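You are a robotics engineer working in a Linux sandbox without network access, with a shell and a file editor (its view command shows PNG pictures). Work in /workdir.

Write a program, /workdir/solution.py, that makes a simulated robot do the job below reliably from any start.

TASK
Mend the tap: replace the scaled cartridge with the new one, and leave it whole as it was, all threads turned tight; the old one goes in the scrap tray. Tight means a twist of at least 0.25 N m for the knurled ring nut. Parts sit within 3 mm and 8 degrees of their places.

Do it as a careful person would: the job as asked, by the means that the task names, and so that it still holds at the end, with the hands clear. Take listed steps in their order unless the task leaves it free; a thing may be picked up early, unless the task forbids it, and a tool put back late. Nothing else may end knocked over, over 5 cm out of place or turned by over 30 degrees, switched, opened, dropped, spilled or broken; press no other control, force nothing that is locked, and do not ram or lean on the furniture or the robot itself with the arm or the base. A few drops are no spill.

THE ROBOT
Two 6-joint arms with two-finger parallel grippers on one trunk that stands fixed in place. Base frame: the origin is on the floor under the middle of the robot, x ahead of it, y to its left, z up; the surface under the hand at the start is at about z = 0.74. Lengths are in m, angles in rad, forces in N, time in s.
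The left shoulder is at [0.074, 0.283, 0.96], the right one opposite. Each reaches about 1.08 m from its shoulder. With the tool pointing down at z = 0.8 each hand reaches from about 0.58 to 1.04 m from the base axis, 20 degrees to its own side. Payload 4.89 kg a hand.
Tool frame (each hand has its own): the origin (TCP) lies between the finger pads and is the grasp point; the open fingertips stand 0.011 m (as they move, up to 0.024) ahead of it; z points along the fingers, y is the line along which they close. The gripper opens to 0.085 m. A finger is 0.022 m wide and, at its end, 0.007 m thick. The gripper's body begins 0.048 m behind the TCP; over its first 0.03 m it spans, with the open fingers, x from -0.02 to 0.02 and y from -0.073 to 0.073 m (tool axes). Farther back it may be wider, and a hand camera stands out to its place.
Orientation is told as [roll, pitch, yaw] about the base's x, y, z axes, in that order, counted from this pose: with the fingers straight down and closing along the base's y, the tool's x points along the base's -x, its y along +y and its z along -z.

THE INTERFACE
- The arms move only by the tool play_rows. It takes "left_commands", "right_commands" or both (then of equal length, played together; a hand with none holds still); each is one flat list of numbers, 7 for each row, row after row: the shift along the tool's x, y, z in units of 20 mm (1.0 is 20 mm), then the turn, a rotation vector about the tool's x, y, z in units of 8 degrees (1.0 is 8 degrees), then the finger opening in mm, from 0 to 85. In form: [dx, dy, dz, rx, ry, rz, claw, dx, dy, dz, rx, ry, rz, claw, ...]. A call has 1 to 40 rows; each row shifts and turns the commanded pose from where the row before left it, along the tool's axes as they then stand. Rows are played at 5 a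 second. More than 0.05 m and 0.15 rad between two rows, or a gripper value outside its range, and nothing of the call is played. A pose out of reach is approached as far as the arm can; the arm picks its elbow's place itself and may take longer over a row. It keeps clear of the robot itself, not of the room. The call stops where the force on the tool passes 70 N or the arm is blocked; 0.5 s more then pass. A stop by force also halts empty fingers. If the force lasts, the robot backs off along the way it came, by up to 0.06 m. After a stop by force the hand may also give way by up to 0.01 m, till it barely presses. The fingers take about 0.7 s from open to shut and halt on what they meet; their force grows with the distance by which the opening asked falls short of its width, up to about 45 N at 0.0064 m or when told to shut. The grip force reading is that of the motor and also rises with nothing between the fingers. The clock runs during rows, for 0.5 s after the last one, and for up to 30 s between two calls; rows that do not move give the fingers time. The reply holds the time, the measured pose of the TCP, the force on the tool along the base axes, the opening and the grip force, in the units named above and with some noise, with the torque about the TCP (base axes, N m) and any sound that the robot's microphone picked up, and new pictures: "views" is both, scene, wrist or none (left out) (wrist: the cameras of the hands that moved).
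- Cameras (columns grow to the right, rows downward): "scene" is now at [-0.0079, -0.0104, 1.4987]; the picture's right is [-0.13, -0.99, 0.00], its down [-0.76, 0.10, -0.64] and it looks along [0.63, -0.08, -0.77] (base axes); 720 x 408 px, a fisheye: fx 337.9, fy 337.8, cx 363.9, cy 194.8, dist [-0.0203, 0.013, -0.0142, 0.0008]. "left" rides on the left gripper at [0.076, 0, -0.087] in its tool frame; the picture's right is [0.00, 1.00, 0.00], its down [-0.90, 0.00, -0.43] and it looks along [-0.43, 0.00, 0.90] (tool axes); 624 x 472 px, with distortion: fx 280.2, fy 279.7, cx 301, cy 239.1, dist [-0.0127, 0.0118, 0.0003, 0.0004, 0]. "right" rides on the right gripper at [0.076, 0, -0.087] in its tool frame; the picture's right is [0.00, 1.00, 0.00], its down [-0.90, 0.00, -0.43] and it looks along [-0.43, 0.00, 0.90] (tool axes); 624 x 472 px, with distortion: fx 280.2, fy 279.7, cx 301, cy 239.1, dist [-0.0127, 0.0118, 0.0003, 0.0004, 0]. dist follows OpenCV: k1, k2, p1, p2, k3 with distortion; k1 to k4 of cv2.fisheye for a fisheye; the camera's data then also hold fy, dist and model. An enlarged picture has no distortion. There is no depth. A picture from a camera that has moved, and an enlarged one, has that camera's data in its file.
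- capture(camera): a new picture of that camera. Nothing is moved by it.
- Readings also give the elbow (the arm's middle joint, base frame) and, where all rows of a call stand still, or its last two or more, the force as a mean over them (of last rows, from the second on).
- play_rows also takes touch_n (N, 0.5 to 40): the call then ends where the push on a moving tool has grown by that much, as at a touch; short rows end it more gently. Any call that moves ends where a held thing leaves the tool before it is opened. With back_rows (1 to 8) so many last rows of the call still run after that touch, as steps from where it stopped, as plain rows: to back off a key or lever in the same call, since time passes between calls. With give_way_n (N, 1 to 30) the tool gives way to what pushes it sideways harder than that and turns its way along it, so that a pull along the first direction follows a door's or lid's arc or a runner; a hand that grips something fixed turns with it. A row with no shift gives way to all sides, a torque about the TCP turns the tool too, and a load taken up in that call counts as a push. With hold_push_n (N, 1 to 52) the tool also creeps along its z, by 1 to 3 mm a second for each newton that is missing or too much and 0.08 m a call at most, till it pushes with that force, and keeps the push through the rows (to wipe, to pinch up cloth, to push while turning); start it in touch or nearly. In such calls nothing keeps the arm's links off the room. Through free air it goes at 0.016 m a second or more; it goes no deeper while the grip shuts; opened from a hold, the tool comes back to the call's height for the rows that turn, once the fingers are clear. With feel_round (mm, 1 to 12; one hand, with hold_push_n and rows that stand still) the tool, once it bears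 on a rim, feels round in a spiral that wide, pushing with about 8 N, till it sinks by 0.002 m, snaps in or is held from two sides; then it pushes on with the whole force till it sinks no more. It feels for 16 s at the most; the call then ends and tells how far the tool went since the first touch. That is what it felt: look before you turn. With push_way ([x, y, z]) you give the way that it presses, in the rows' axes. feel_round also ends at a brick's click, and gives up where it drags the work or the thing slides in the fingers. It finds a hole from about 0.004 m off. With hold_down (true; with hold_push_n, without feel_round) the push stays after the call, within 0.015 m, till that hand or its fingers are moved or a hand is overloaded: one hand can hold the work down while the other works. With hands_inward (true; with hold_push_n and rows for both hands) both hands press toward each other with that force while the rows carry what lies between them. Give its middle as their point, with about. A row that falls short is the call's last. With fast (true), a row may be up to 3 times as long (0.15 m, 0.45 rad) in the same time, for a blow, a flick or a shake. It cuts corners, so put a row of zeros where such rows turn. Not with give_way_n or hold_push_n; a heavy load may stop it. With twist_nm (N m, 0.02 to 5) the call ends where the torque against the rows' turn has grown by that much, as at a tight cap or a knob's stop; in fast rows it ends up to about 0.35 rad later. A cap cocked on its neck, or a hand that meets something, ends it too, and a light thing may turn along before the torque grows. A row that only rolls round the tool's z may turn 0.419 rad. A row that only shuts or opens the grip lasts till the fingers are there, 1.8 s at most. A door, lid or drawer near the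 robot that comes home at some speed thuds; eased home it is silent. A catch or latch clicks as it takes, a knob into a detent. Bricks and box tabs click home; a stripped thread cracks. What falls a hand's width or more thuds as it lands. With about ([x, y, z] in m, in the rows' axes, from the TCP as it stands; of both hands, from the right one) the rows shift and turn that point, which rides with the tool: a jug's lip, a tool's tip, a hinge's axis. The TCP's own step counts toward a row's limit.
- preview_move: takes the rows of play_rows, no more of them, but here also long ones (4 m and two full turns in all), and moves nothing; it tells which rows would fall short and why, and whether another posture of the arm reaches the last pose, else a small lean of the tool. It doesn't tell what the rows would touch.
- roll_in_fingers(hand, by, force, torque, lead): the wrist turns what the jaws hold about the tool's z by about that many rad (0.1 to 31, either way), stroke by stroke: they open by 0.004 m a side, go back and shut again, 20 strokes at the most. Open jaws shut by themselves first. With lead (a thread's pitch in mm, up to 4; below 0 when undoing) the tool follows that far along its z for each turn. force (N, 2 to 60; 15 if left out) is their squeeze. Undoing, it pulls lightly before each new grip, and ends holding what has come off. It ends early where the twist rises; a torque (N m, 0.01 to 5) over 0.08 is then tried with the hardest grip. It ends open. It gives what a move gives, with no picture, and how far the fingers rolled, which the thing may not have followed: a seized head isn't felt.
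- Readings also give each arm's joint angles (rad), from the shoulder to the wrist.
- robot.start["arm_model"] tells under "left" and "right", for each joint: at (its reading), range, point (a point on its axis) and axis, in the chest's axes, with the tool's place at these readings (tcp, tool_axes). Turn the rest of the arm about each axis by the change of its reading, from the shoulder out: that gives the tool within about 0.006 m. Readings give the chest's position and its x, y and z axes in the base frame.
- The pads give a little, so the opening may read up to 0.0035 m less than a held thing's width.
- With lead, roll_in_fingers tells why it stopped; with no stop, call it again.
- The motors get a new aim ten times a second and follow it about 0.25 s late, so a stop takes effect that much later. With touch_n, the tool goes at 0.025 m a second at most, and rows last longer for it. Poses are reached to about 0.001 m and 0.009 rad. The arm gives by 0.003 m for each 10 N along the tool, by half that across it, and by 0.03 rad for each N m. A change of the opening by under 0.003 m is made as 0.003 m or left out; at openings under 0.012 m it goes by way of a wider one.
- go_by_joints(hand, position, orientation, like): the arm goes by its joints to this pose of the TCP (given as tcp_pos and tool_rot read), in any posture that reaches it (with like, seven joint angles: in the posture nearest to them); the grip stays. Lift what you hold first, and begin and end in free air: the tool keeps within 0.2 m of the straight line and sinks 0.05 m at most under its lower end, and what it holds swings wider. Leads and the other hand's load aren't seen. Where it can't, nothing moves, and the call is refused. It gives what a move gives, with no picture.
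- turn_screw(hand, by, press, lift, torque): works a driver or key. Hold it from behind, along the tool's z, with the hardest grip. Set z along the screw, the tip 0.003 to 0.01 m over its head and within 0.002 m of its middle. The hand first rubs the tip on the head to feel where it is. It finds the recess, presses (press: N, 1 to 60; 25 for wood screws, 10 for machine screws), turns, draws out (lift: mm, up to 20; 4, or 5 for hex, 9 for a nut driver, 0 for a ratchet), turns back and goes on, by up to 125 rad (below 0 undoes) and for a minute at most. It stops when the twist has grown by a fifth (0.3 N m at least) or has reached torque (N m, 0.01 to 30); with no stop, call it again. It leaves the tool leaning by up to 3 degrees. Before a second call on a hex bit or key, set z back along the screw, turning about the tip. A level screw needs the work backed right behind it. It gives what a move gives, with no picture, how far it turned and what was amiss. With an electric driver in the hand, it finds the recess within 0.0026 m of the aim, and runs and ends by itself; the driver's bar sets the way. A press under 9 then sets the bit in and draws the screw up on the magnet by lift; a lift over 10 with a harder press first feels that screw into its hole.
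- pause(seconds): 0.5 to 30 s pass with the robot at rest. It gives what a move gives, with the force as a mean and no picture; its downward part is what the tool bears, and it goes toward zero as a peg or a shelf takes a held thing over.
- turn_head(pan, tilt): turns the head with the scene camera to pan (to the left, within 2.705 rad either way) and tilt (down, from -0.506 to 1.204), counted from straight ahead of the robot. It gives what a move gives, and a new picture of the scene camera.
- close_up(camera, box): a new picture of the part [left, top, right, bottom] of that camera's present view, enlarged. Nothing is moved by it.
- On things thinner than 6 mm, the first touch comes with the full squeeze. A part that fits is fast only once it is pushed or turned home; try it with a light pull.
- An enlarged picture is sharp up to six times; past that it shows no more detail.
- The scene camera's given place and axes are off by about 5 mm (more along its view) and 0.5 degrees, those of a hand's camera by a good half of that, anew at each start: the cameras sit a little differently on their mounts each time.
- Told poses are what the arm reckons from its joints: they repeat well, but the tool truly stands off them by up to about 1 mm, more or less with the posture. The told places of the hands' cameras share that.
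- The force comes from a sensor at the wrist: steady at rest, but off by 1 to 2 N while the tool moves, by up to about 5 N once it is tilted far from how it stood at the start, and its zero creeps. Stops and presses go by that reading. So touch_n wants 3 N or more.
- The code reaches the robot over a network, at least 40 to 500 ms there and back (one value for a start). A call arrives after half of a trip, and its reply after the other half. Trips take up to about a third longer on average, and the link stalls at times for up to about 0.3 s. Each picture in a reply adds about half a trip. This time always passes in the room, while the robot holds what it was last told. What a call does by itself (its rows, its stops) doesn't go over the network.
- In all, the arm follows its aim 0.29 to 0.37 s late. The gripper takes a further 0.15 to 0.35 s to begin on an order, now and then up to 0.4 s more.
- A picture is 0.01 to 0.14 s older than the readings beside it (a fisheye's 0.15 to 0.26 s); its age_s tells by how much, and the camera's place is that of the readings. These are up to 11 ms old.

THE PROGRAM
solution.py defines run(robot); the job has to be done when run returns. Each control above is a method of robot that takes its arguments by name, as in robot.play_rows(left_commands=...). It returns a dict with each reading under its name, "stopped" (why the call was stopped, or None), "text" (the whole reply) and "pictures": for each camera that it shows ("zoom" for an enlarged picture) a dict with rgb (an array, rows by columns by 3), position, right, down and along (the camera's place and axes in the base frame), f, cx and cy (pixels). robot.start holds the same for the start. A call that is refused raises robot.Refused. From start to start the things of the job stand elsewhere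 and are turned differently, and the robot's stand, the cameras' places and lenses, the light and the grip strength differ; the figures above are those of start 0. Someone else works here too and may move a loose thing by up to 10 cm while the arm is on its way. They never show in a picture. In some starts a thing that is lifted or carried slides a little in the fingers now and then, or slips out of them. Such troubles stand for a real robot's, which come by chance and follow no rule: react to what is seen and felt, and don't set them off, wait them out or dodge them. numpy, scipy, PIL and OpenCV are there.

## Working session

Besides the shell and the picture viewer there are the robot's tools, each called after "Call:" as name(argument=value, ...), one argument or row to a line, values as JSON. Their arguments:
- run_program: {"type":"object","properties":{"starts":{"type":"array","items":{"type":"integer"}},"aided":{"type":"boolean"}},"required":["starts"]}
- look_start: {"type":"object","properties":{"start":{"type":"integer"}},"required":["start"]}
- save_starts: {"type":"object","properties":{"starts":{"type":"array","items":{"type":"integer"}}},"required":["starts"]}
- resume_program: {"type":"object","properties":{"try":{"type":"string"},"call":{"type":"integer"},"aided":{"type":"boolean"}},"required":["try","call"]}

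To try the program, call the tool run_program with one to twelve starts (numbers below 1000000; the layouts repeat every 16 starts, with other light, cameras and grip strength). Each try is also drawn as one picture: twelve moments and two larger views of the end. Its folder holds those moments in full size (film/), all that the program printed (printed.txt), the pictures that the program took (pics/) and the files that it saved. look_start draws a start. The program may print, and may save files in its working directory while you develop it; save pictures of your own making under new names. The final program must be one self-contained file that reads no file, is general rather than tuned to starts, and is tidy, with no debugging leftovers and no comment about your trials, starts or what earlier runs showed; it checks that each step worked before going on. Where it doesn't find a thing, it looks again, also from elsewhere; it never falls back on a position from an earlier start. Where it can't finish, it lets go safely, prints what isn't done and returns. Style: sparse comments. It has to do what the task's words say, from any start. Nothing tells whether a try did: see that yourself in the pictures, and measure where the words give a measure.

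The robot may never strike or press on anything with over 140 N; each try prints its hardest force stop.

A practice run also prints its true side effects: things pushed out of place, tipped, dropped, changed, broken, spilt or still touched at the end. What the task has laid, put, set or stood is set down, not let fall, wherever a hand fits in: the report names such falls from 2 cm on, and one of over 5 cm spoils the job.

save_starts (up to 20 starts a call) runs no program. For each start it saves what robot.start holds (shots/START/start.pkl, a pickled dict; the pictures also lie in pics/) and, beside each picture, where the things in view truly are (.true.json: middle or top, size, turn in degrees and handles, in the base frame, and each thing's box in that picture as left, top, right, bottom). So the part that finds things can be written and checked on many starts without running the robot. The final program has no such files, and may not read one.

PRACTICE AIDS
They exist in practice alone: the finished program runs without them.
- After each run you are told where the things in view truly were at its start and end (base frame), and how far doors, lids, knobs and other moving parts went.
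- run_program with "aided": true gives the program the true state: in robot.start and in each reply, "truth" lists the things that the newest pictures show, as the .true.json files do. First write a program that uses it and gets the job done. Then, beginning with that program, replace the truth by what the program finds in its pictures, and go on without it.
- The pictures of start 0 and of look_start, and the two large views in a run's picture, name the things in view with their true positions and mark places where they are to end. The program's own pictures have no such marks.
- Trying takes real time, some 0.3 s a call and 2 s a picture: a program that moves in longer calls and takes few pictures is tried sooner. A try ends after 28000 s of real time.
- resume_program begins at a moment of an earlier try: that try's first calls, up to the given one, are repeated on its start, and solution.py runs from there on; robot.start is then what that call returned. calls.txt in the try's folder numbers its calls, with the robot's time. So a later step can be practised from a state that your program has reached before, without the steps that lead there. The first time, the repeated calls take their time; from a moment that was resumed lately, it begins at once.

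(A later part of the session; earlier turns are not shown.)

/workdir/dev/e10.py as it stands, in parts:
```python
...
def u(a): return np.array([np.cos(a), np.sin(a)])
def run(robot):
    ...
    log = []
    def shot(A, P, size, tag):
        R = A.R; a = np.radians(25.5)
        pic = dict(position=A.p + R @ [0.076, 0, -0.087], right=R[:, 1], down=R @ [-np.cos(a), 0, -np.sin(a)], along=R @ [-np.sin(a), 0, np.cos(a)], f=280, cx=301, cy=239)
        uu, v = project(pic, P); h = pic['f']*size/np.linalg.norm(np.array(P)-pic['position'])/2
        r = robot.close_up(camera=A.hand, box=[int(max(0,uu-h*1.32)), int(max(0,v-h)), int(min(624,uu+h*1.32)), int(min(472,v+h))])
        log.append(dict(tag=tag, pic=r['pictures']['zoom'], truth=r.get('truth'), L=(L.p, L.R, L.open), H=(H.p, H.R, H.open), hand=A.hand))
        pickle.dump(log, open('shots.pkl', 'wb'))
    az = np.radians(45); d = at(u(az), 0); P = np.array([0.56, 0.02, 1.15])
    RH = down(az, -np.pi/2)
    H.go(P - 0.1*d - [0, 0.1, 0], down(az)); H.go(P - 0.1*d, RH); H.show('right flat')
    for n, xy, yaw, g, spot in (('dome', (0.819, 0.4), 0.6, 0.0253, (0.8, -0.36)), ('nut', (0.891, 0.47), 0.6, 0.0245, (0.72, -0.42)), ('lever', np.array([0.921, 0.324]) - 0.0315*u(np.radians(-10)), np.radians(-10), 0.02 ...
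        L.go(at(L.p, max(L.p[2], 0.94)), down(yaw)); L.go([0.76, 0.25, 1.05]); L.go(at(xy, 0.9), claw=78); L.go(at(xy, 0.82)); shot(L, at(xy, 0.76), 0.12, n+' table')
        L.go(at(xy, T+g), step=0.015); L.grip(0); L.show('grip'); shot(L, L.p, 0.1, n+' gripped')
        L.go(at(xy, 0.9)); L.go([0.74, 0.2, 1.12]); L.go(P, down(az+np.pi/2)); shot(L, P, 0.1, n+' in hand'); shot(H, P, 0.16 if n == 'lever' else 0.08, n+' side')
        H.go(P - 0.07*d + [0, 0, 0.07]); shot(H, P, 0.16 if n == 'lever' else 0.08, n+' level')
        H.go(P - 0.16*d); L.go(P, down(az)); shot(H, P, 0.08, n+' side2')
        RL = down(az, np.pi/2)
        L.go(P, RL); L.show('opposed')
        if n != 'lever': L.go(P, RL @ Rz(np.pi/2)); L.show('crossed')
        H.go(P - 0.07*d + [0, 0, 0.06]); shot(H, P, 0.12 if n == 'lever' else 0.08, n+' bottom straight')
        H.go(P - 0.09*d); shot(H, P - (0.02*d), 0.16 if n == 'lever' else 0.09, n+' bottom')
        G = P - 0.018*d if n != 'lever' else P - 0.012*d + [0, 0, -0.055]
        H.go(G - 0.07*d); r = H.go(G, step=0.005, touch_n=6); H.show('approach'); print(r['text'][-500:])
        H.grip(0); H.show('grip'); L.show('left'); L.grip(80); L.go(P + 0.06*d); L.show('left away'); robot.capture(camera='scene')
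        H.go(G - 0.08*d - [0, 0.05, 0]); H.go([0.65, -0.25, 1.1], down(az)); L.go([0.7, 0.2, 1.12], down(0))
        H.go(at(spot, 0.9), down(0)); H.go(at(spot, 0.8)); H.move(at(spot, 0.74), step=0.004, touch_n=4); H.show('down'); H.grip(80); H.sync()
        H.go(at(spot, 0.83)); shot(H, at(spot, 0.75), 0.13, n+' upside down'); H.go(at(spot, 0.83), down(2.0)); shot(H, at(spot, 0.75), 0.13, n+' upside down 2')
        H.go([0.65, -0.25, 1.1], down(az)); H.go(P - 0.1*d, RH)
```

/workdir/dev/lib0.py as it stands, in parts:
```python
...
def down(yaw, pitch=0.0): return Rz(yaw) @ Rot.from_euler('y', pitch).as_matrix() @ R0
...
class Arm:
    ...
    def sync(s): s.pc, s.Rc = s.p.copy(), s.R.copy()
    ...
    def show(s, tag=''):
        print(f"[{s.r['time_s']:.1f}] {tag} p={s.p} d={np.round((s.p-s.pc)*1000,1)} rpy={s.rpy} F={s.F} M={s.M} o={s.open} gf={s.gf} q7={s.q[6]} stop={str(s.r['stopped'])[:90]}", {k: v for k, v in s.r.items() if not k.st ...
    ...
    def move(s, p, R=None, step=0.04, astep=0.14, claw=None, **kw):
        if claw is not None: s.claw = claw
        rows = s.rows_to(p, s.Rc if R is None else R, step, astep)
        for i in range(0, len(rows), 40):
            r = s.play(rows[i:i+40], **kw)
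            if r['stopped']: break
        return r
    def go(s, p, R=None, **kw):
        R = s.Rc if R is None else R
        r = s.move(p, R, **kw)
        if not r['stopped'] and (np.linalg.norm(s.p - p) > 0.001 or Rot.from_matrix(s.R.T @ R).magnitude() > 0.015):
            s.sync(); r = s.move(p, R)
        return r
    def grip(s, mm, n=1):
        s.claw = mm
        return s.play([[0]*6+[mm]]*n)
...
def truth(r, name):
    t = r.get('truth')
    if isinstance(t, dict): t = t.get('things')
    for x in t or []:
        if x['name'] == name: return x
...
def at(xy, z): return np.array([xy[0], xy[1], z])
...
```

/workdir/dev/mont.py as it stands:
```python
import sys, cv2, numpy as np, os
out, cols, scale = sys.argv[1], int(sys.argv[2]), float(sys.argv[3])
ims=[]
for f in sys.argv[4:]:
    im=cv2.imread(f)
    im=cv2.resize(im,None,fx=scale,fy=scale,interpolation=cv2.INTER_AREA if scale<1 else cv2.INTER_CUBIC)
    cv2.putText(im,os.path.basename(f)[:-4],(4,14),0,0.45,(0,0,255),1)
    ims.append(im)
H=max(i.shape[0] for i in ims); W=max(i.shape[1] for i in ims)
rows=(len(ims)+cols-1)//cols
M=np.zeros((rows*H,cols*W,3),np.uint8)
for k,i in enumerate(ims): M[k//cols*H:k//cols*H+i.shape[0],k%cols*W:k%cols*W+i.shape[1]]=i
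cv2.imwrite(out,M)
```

View /workdir/tmp/m.png

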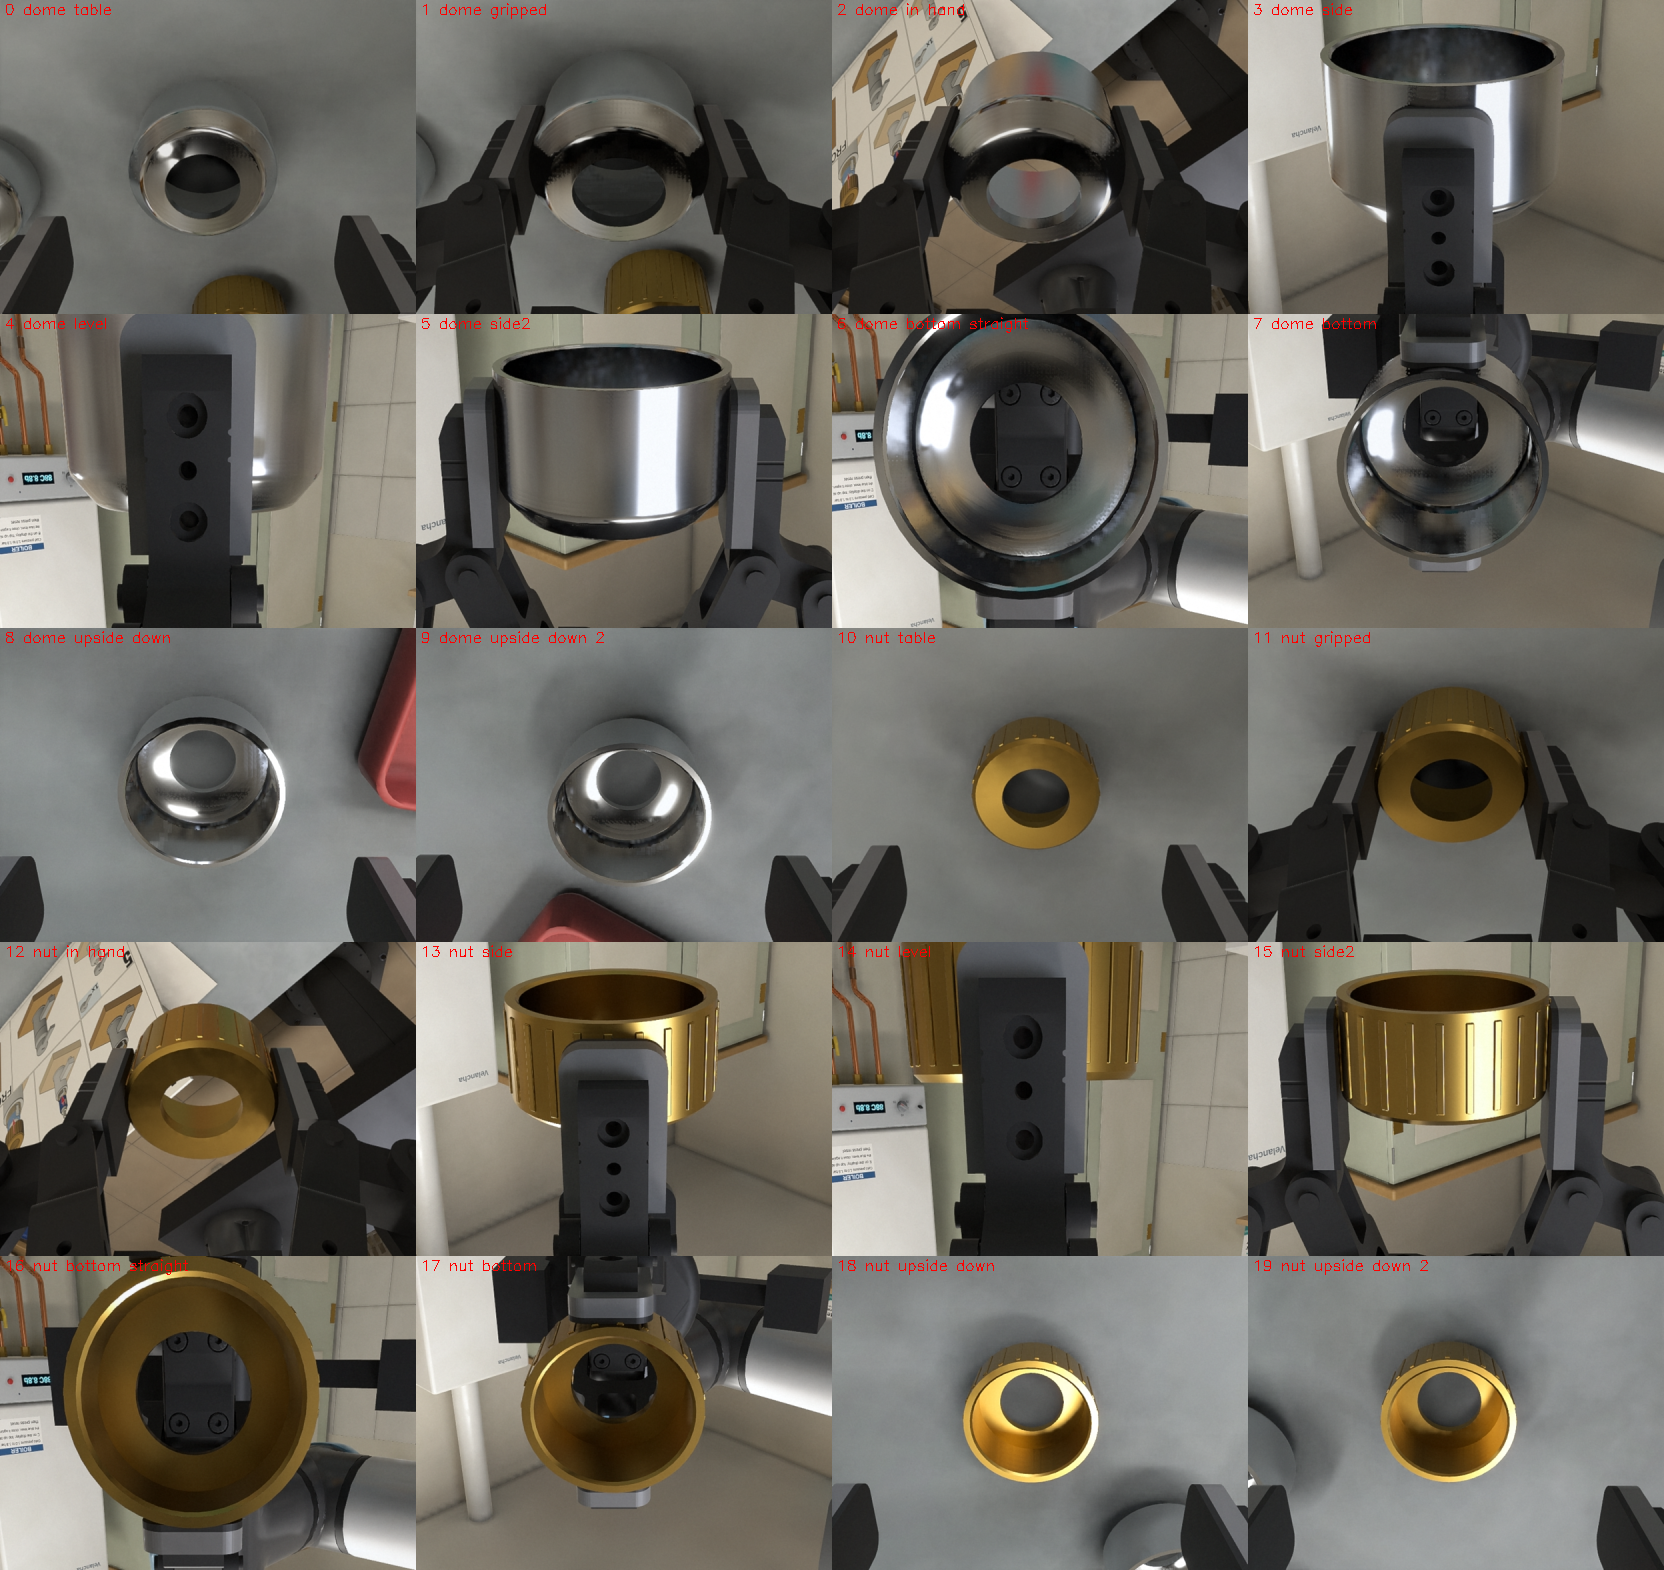

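```bash
cd /workdir && ls runs/015_start7 runs/015_start7/film; python - <<'E'
import pickle, numpy as np, cv2, glob
L=pickle.load(open('runs/015_start7/shots.pkl','rb'))
for i in (0,1,10,20,21): print(i,[(t['name'],t['centre'],t['yaw'],t['tilt']) for t in L[i]['truth'] if 'tilt' in t])
f=cv2.imread('runs/015_start7/film.png')[600:1000,:640]
ims=[cv2.resize(L[i]['pic']['rgb'][...,::-1],(530,400)) for i in (20,)]
cv2.imwrite('tmp/m.png',np.hstack(ims+[f]))
E
```

```text
runs/015_start7:
calls.txt
film
film.png
pics
printed.txt
shots.pkl
solution.py

runs/015_start7/film:
00_0s.png
01_22s.png
02_45s.png
03_85s.png
04_110s.png
05_140s.png
06_180s.png
07_225s.png
08_281s.png
09_387s.png
10_468s.png
11_543s.png
0 [('mixer tap', [0.838, 0.009, 0.802], 81.0, 0), ('new cartridge', [0.817, 0.012, 0.872], 80.0, 1), ('knurled ring nut', [0.891, 0.47, 0.752], 50.0, 0), ('chrome dome', [0.819, 0.4, 0.759], 80.0, 0), ('tap lever', [0.921, 0.324, 0.756], 80.0, 0), ('white spares dish', [0.802, 0.234, 0.746], 61.0, 0), ('leaflet', [0.547, 0.311, 0.873], 91.0, 0)]
1 [('mixer tap', [0.838, 0.009, 0.802], 81.0, 0), ('new cartridge', [0.817, 0.012, 0.872], 80.0, 1), ('knurled ring nut', [0.891, 0.47, 0.752], 50.0, 0), ('chrome dome', [0.819, 0.4, 0.759], 80.0, 0), ('tap lever', [0.921, 0.324, 0.756], 80.0, 0), ('white spares dish', [0.802, 0.234, 0.746], 61.0, 0), ('leaflet', [0.547, 0.311, 0.873], 91.0, 0)]
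10 [('mixer tap', [0.838, 0.009, 0.802], 81.0, 0), ('new cartridge', [0.817, 0.012, 0.872], 80.0, 1), ('knurled ring nut', [0.891, 0.47, 0.752], 50.0, 0), ('chrome dome', [0.794, -0.359, 0.759], -135.0, 180), ('tap lever', [0.921, 0.324, 0.756], 80.0, 0), ('scaled cartridge', [0.727, -0.089, 0.758], -10.0, 90), ('white spares dish', [0.802, 0.234, 0.746], 61.0, 0), ('leaflet', [0.547, 0.311, 0.873], 91.0, 0)]
20 []
21 []
```

View /workdir/tmp/m.png

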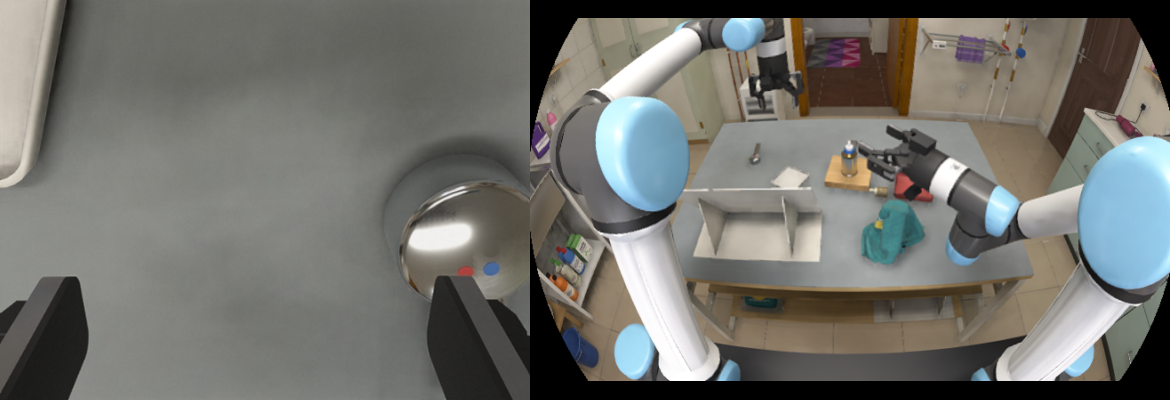

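```bash
cd /workdir && tail -2 runs/015_start7/calls.txt && python - <<'E'
s=open('dev/e10.py').read()
head=s[:s.index("    az = np.radians(45)")]
body='''    az = np.radians(45); d = at(u(az), 0); P = np.array([0.56, 0.02, 1.15])
    RH = down(az, -np.pi/2); RL = down(az, np.pi/2)
    def where(A, n):
        t = truth(robot.capture(camera=A.hand), n); print(t); return np.array(t['centre'][:2]), np.radians(t['yaw'] - 90)
    L.go([0.8, 0.3, 1.02]); L.go([0.86, 0.36, 0.92]); c, yaw = where(L, 'tap lever'); xy = c - 0.0315*u(yaw); n = 'lever'
    L.go(at(xy, 0.84), down(yaw), claw=78); shot(L, at(c, 0.76), 0.16, n+' table'); L.go(at(xy, 0.84), down(yaw+1.5)); shot(L, at(c, 0.76), 0.14, n+' table2'); L.go(at(xy, 0.84), down(yaw))
    L.go(at(xy, T+0.0232), step=0.015); L.grip(0); L.show('grip'); shot(L, L.p, 0.12, n+' gripped')
    for w in (44, 46.4, 42, 45.5, 0, 46.0):
        L.grip(w, 3); L.show(f'ask {w}')
    L.go(at(xy, 0.9)); L.go([0.74, 0.2, 1.12]); L.go(P, down(az+np.pi/2)); shot(L, P, 0.12, n+' in hand'); shot(H, P + 0.03*at(u(az+np.pi/2), 0), 0.13, n+' side')
    H.go(P - 0.11*d + [0, 0, 0.075] + 0.03*at(u(az+np.pi/2), 0)); shot(H, P + 0.03*at(u(az+np.pi/2), 0), 0.12, n+' level')
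    H.go(P - 0.18*d); L.go(P, down(az)); shot(H, P, 0.1, n+' side2')
    L.go(P, RL); L.show('opposed')
    H.go(P - 0.07*d + [0, 0, 0.04]); shot(H, P - [0, 0, 0.03], 0.14, n+' bottom straight')
    G = P - 0.01*d + [0, 0, -0.055]
    H.go(G - 0.07*d); r = H.go(G, step=0.005, touch_n=6); H.show('approach')
    H.grip(0); H.show('grip'); L.grip(80); L.go(P + 0.06*d); L.show('left away'); shot(H, H.p + [0, 0, 0.03], 0.14, n+' right hand')
    H.go(G - 0.08*d - [0, 0.05, 0]); H.go([0.65, -0.25, 1.1], down(az)); L.go([0.7, 0.2, 1.12], down(0))
    spot = (0.76, -0.52)
    H.go(at(spot, 0.9), down(0)); H.go(at(spot, 0.8)); H.move(at(spot, 0.74), step=0.004, touch_n=4); H.show('down'); H.grip(80); H.sync()
    H.go(at(spot, 0.85)); c, yaw = where(H, 'tap lever'); shot(H, at(c, 0.75), 0.15, n+' upside down'); H.go(at(spot, 0.85), down(2.0)); shot(H, at(c, 0.75), 0.15, n+' upside down 2')
    H.go([0.78, -0.3, 1.05], down(0)); robot.capture(camera='right'); r = robot.close_up(camera='right', box=[0, 0, 624, 472]); print({k: (v if k != 'rgb' else v.shape) for k, v in r['pictures']['zoom'].items()})
    c = np.array([0.727, -0.089])
    H.go(at(c, 1.0), down(1.5)); H.go(at(c, 0.87), down(1.5)); shot(H, at(c, 0.758), 0.12, 'scaled side'); H.go(at(c, 0.95)); H.go(at(c, 0.95), down(0)); shot(H, at(c, 0.758), 0.12, 'scaled side2')
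    H.go([0.5, -0.4, 1.1]); L.go([0.5, 0.5, 1.15])
    r = robot.close_up(camera='scene', box=[180, 80, 550, 330]); print({k: (v if k != 'rgb' else v.shape) for k, v in r['pictures']['zoom'].items()})
    L.go([0.7, 0.25, 1.17]); robot.capture(camera='left')
    ax = [0.816, 0.013]; L.go(at(ax, 0.97) - [0.02, -0.02, 0]); L.go(at(ax, 0.94), down(np.radians(-10))); shot(L, at(ax, 0.87), 0.1, 'new on tap'); L.go(at(ax, 0.94), down(np.radians(110))); shot(L, at(ax, 0.87), 0.1, 'new on tap2'); robot.capture(camera='left')
'''
open('dev/e11.py','w').write(head+body)
E
cat dev/lib0.py dev/e11.py > solution.py
```

```text
308 539.9 s play_rows
309 543.3 s play_rows
```

Call:
resume_program(
  try="015_start7",
  call=309,
  aided=true,
)

```text
start 7: the program ran to its end; ended at 682 s after 81 calls; force stops 0; side effects: none; picture: runs/016_start7/film.png
truly, at the start (base frame, m): mixer tap middle [0.839, 0.009, 0.802], turned 80.0 degrees; new cartridge middle [0.803, 0.233, 0.776], turned 61.0 degrees; chrome dome middle [0.816, 0.013, 0.871], turned 80.0 degrees; tap lever middle [0.847, 0.007, 0.906], turned 80.0 degrees; tap scrap top [0.754, -0.22, 0.744], turned 80.0 degrees; leaflet middle [0.547, 0.311, 0.873], turned 91.0 degrees; small teal t-shirt middle [0.547, -0.121, 0.777], its own corners (two of the hem, then the upper outer ends) [[0.477, -0.122, 0.742], [0.531, -0.123, 0.741], [0.574, -0.216, 0.741], [0.487, -0.04, 0.745]], the middle of its top edge [0.638, -0.128, 0.741], 20% lying open; scrap tray middle [0.754, -0.22, 0.754], turned 80.0 degrees; white spares dish middle [0.802, 0.234, 0.746], turned 61.0 degrees
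truly, at the end (base frame, m): mixer tap middle [0.838, 0.009, 0.802], turned 81.0 degrees; new cartridge middle [0.817, 0.012, 0.872], turned 80.0 degrees; knurled ring nut middle [0.715, -0.421, 0.752], turned -114.0 degrees; chrome dome middle [0.8, -0.359, 0.759], turned -136.0 degrees; tap lever middle [0.778, -0.519, 0.753], turned 90.0 degrees; scaled cartridge middle [0.727, -0.089, 0.758], turned -10.0 degrees; tap scrap top [0.754, -0.22, 0.744], turned 80.0 degrees; white spares dish middle [0.802, 0.234, 0.746], turned 61.0 degrees; scrap tray middle [0.754, -0.22, 0.754], turned 80.0 degrees; small teal t-shirt middle [0.547, -0.121, 0.777], its own corners (two of the hem, then the upper outer ends) [[0.477, -0.122, 0.742], [0.531, -0.123, 0.741], [0.574, -0.216, 0.741], [0.487, -0.04, 0.745]], the middle of its top edge [0.638, -0.128, 0.741], 20% lying open; leaflet middle [0.547, 0.311, 0.873], turned 91.0 degrees
=[ 0.2  0.  -0.1] rpy=[ 0.    -0.003  0.004] F=[-0.4  0.2  0. ] M=[-0.04 -0.05  0.01] o=0.0477 gf=20.0 q7=-0.133 stop=None 
[563.5] ask 46.4 p=[0.9177 0.402  0.7632] d=[0.2 0.  0. ] rpy=[ 0.    -0.003  0.004] F=[-0.3  0.3 -0.1] M=[-0.03 -0.05  0.01] o=0.0477 gf=2.7 q7=-0.133 stop=None 
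[565.5] ask 42 p=[0.9177 0.402  0.7633] d=[0.2 0.  0.1] rpy=[ 0.    -0.003  0.004] F=[-0.2  0.   0. ] M=[ 0.   -0.02  0.02] o=0.0477 gf=23.8 q7=-0.133 stop=None 
[567.0] ask 45.5 p=[0.9176 0.402  0.7633] d=[0.1 0.  0.1] rpy=[ 0.    -0.003  0.004] F=[-0.9  0.2  0. ] M=[-0.05 -0.05  0.01] o=0.0477 gf=18.5 q7=-0.133 stop=None 
[569.0] ask 0 p=[0.9176 0.402  0.7634] d=[0.1 0.  0.2] rpy=[ 0.    -0.003  0.004] F=[-0.2  0.4  0. ] M=[-0.04 -0.05  0.02] o=0.0477 gf=44.1 q7=-0.133 stop=None 
[571.2] ask 46.0 p=[0.9176 0.402  0.7635] d=[0.1 0.  0.3] rpy=[ 0.    -0.003  0.004] F=[-1.7  0.8  2.5] M=[-0.06 -0.07  0.02] o=0.0477 gf=18.3 q7=-0.133 stop=None 
[594.4] opposed p=[0.5607 0.0204 1.1499] d=[ 0.7  0.4 -0.1] rpy=[0.169 1.567 0.96 ] F=[-0.2  1.2  2.8] M=[ 0.28 -0.38  0.11] o=0.0477 gf=17.8 q7=0.005 stop=None 
[602.2] approach p=[0.5532 0.0125 1.0948] d=[ 0.3 -0.4 -0.2] rpy=[-3.068 -1.565 -2.433] F=[-2.2 -4.2  0.9] M=[ 0.   -0.01  0.24] o=0.0803 gf=0.1 q7=0.002 stop=None 
[604.2] grip p=[0.5536 0.012  1.0947] d=[ 0.7 -0.9 -0.3] rpy=[-2.243 -1.56   3.023] F=[-0.2 -5.8  0.7] M=[-0.14 -0.2   0.23] o=0.0221 gf=45.8 q7=-0.005 stop=None 
[607.3] left away p=[0.6019 0.0627 1.1504] d=[-0.5  0.3  0.4] rpy=[0.061 1.564 0.852] F=[-0.4  0.5  3.4] M=[ 0.21 -0.33  0.05] o=0.0808 gf=0.1 q7=0.007 stop=None 
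[630.1] down p=[ 0.7607 -0.5201  0.7645] d=[ 0.7 -0.1  0. ] rpy=[ 0.003  0.004 -0.002] F=[-0.1  1.   1.3] M=[-0.14  0.05  0.01] o=0.0216 gf=46.3 q7=-0.332 stop=stopped in row 11 (right hand): the force on the tool changed by as much as was asked; the 
{'name': 'tap lever', 'centre': [0.778, -0.519, 0.753], 'size': [0.048, 0.111, 0.032], 'yaw': 90.0, 'tilt': 177, 'foot_top_z': [0.733, 0.772]}
{'position': array([ 0.704 , -0.3014,  1.1369]), 'right': array([-0.002 ,  1.    ,  0.0024]), 'down': array([0.9045, 0.0009, 0.4265]), 'along': array([ 0.4265,  0.003 , -0.9045]), 'f': 278.3, 'cx': 304.1, 'cy': 238.8, 'age_s': 0.09, 'rgb': (471, 624, 3)}
{'position': array([-0.003 , -0.0002,  1.5053]), 'right': array([-0.0024, -1.    ,  0.    ]), 'down': array([-0.717 ,  0.0018, -0.697 ]), 'along': array([ 0.697 , -0.0017, -0.717 ]), 'f': 547.4, 'cx': 357.2, 'cy': 337.8, 'age_s': 0.234, 'rgb': (720, 720, 3)}
```

```bash
cd /workdir && head -3 runs/016_start7/printed.txt | cut -c1-200; python - <<'E'
import pickle, numpy as np, cv2
L=pickle.load(open('runs/016_start7/shots.pkl','rb'))
ims=[]
for i,s in enumerate(L):
    n=s['tag'].split()[0]
    print(i,s['tag'],[(t['centre'],t['yaw'],t['tilt']) for t in s['truth'] if n in t['name']])
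    im=cv2.resize(s['pic']['rgb'][...,::-1],(416,314),interpolation=cv2.INTER_AREA); cv2.putText(im,f"{i} {s['tag']}",(4,14),0,0.5,(0,0,255),1); ims.append(im)
ims.append(ims[0]*0)
cv2.imwrite('tmp/m.png',np.vstack([np.hstack(ims[i*4:i*4+4]) for i in range(4)]))
E
ls runs/016_start7/pics | grep png | tail -12
```

```text
{'name': 'tap lever', 'centre': [0.949, 0.402, 0.756], 'size': [0.048, 0.111, 0.032], 'yaw': 90.0, 'tilt': 0, 'foot_top_z': [0.74, 0.772]}
[559.2] grip p=[0.9177 0.402  0.7632] d=[0.2 0.  0. ] rpy=[ 0.    -0.003  0.004] F=[-0.7  0.   0.1] M=[-0.01 -0.08  0.02] o=0.0477 gf=45.3 q7=-0.133 stop=None 
[561.3] ask 44 p=[0.9177 0.402  0.7631] d=[ 0.2  0.  -0.1] rpy=[ 0.    -0.003  0.004] F=[-0.4  0.2  0. ] M=[-0.04 -0.05  0.01] o=0.0477 gf=20.0 q7=-0.133 stop=None 
0 lever table [([0.949, 0.402, 0.756], 90.0, 0)]
1 lever table2 [([0.949, 0.402, 0.756], 90.0, 0)]
2 lever gripped [([0.949, 0.402, 0.756], 90.0, 0)]
3 lever in hand [([0.539, 0.043, 1.14], -136.0, 3)]
4 lever side [([0.539, 0.043, 1.14], -136.0, 3)]
5 lever level [([0.539, 0.043, 1.14], -136.0, 3)]
6 lever side2 [([0.583, 0.042, 1.14], 135.0, 3)]
7 lever bottom straight [([0.556, 0.014, 1.114], 136.0, 95)]
8 lever right hand [([0.555, 0.015, 1.113], 136.0, 94)]
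9 lever upside down [([0.778, -0.519, 0.753], 90.0, 177)]
10 lever upside down 2 [([0.778, -0.519, 0.753], 90.0, 177)]
11 scaled side [([0.727, -0.089, 0.758], -10.0, 90)]
12 scaled side2 [([0.727, -0.089, 0.758], -10.0, 90)]
13 new on tap [([0.817, 0.012, 0.872], 80.0, 1)]
14 new on tap2 [([0.817, 0.012, 0.872], 80.0, 1)]
412_right.png
413_zoom.png
415_zoom.png
418_right.png
419_zoom.png
422_zoom.png
426_zoom.png
432_zoom.png
434_left.png
438_zoom.png
441_zoom.png
442_left.png
```

View /workdir/tmp/m.png

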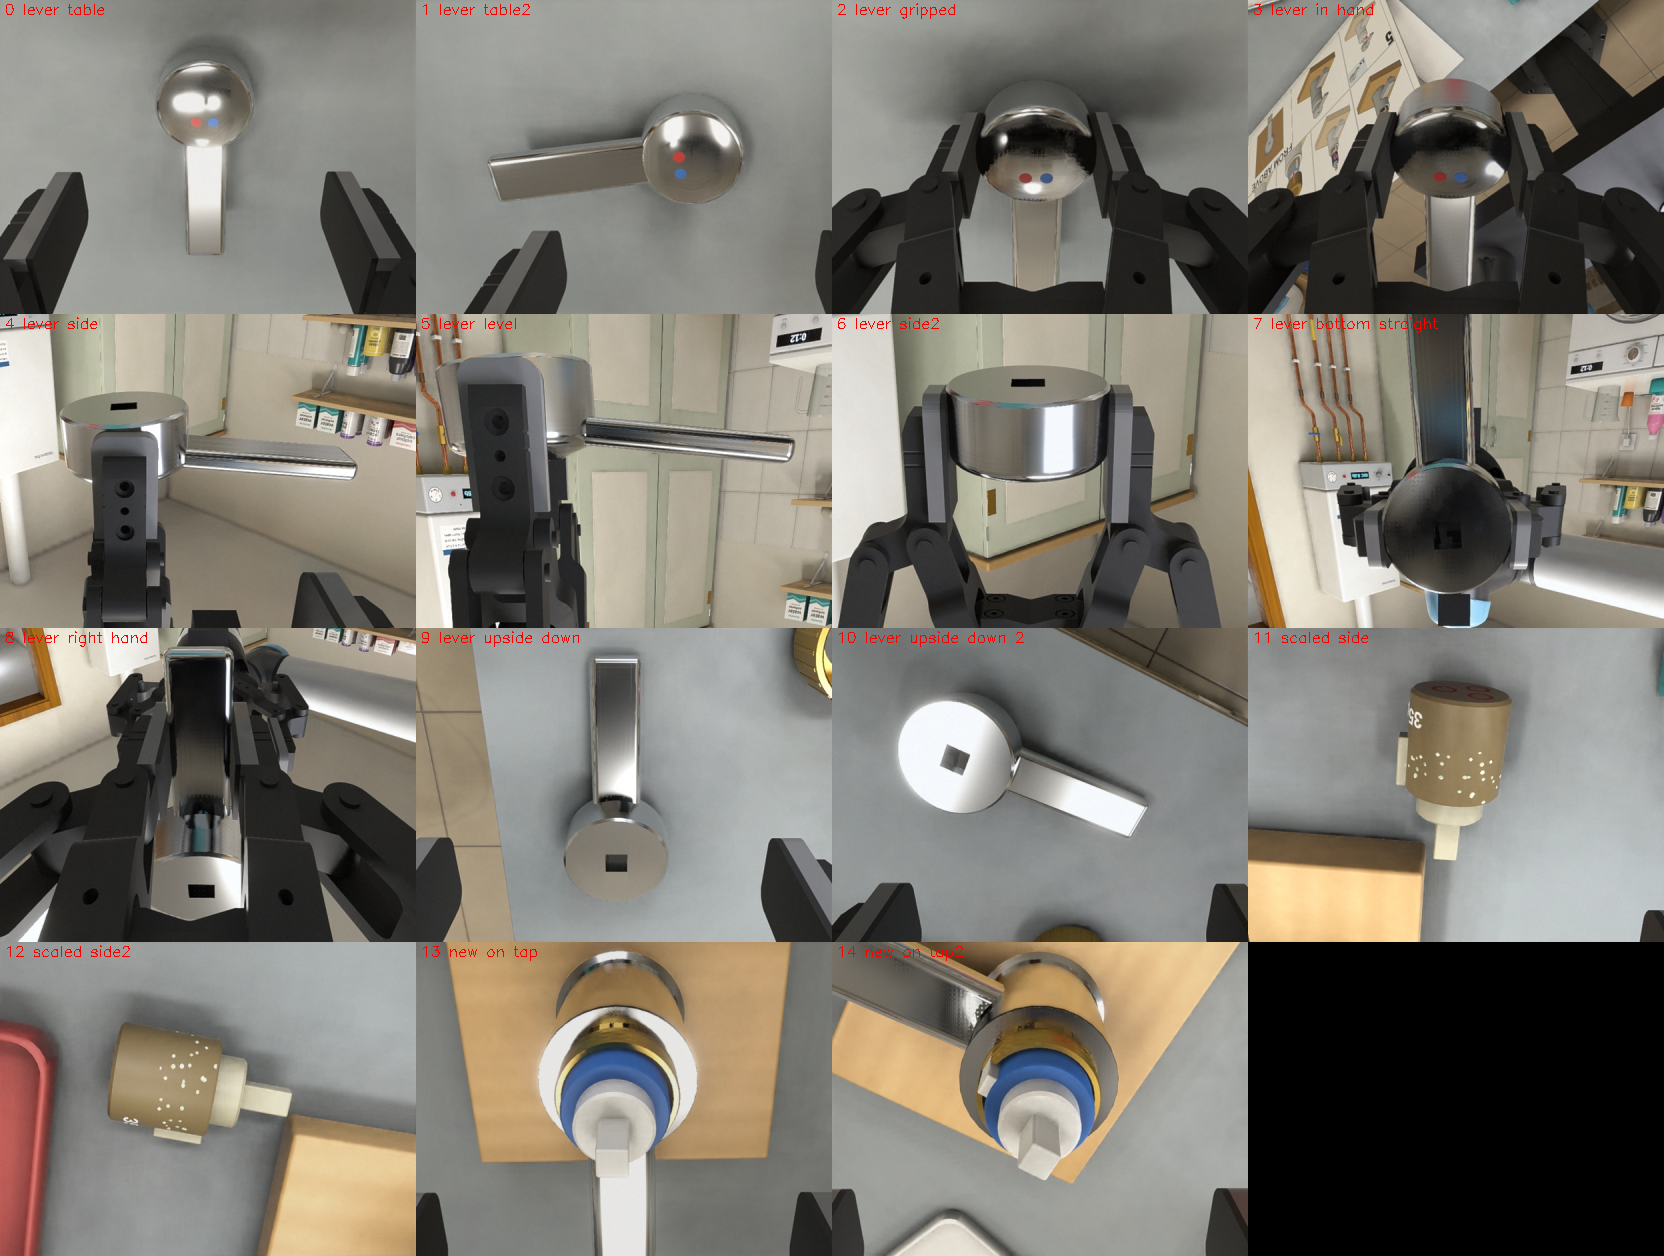

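```bash
cd /workdir && python dev/mont.py tmp/m.png 3 0.75 runs/016_start7/pics/{432_zoom,434_left,419_zoom}.png; python dev/mont.py tmp/m2.png 4 0.58 shots/{1,4,8,13,18,21,27,31}/pics/000_scene.png
```

```text
(no output)
```

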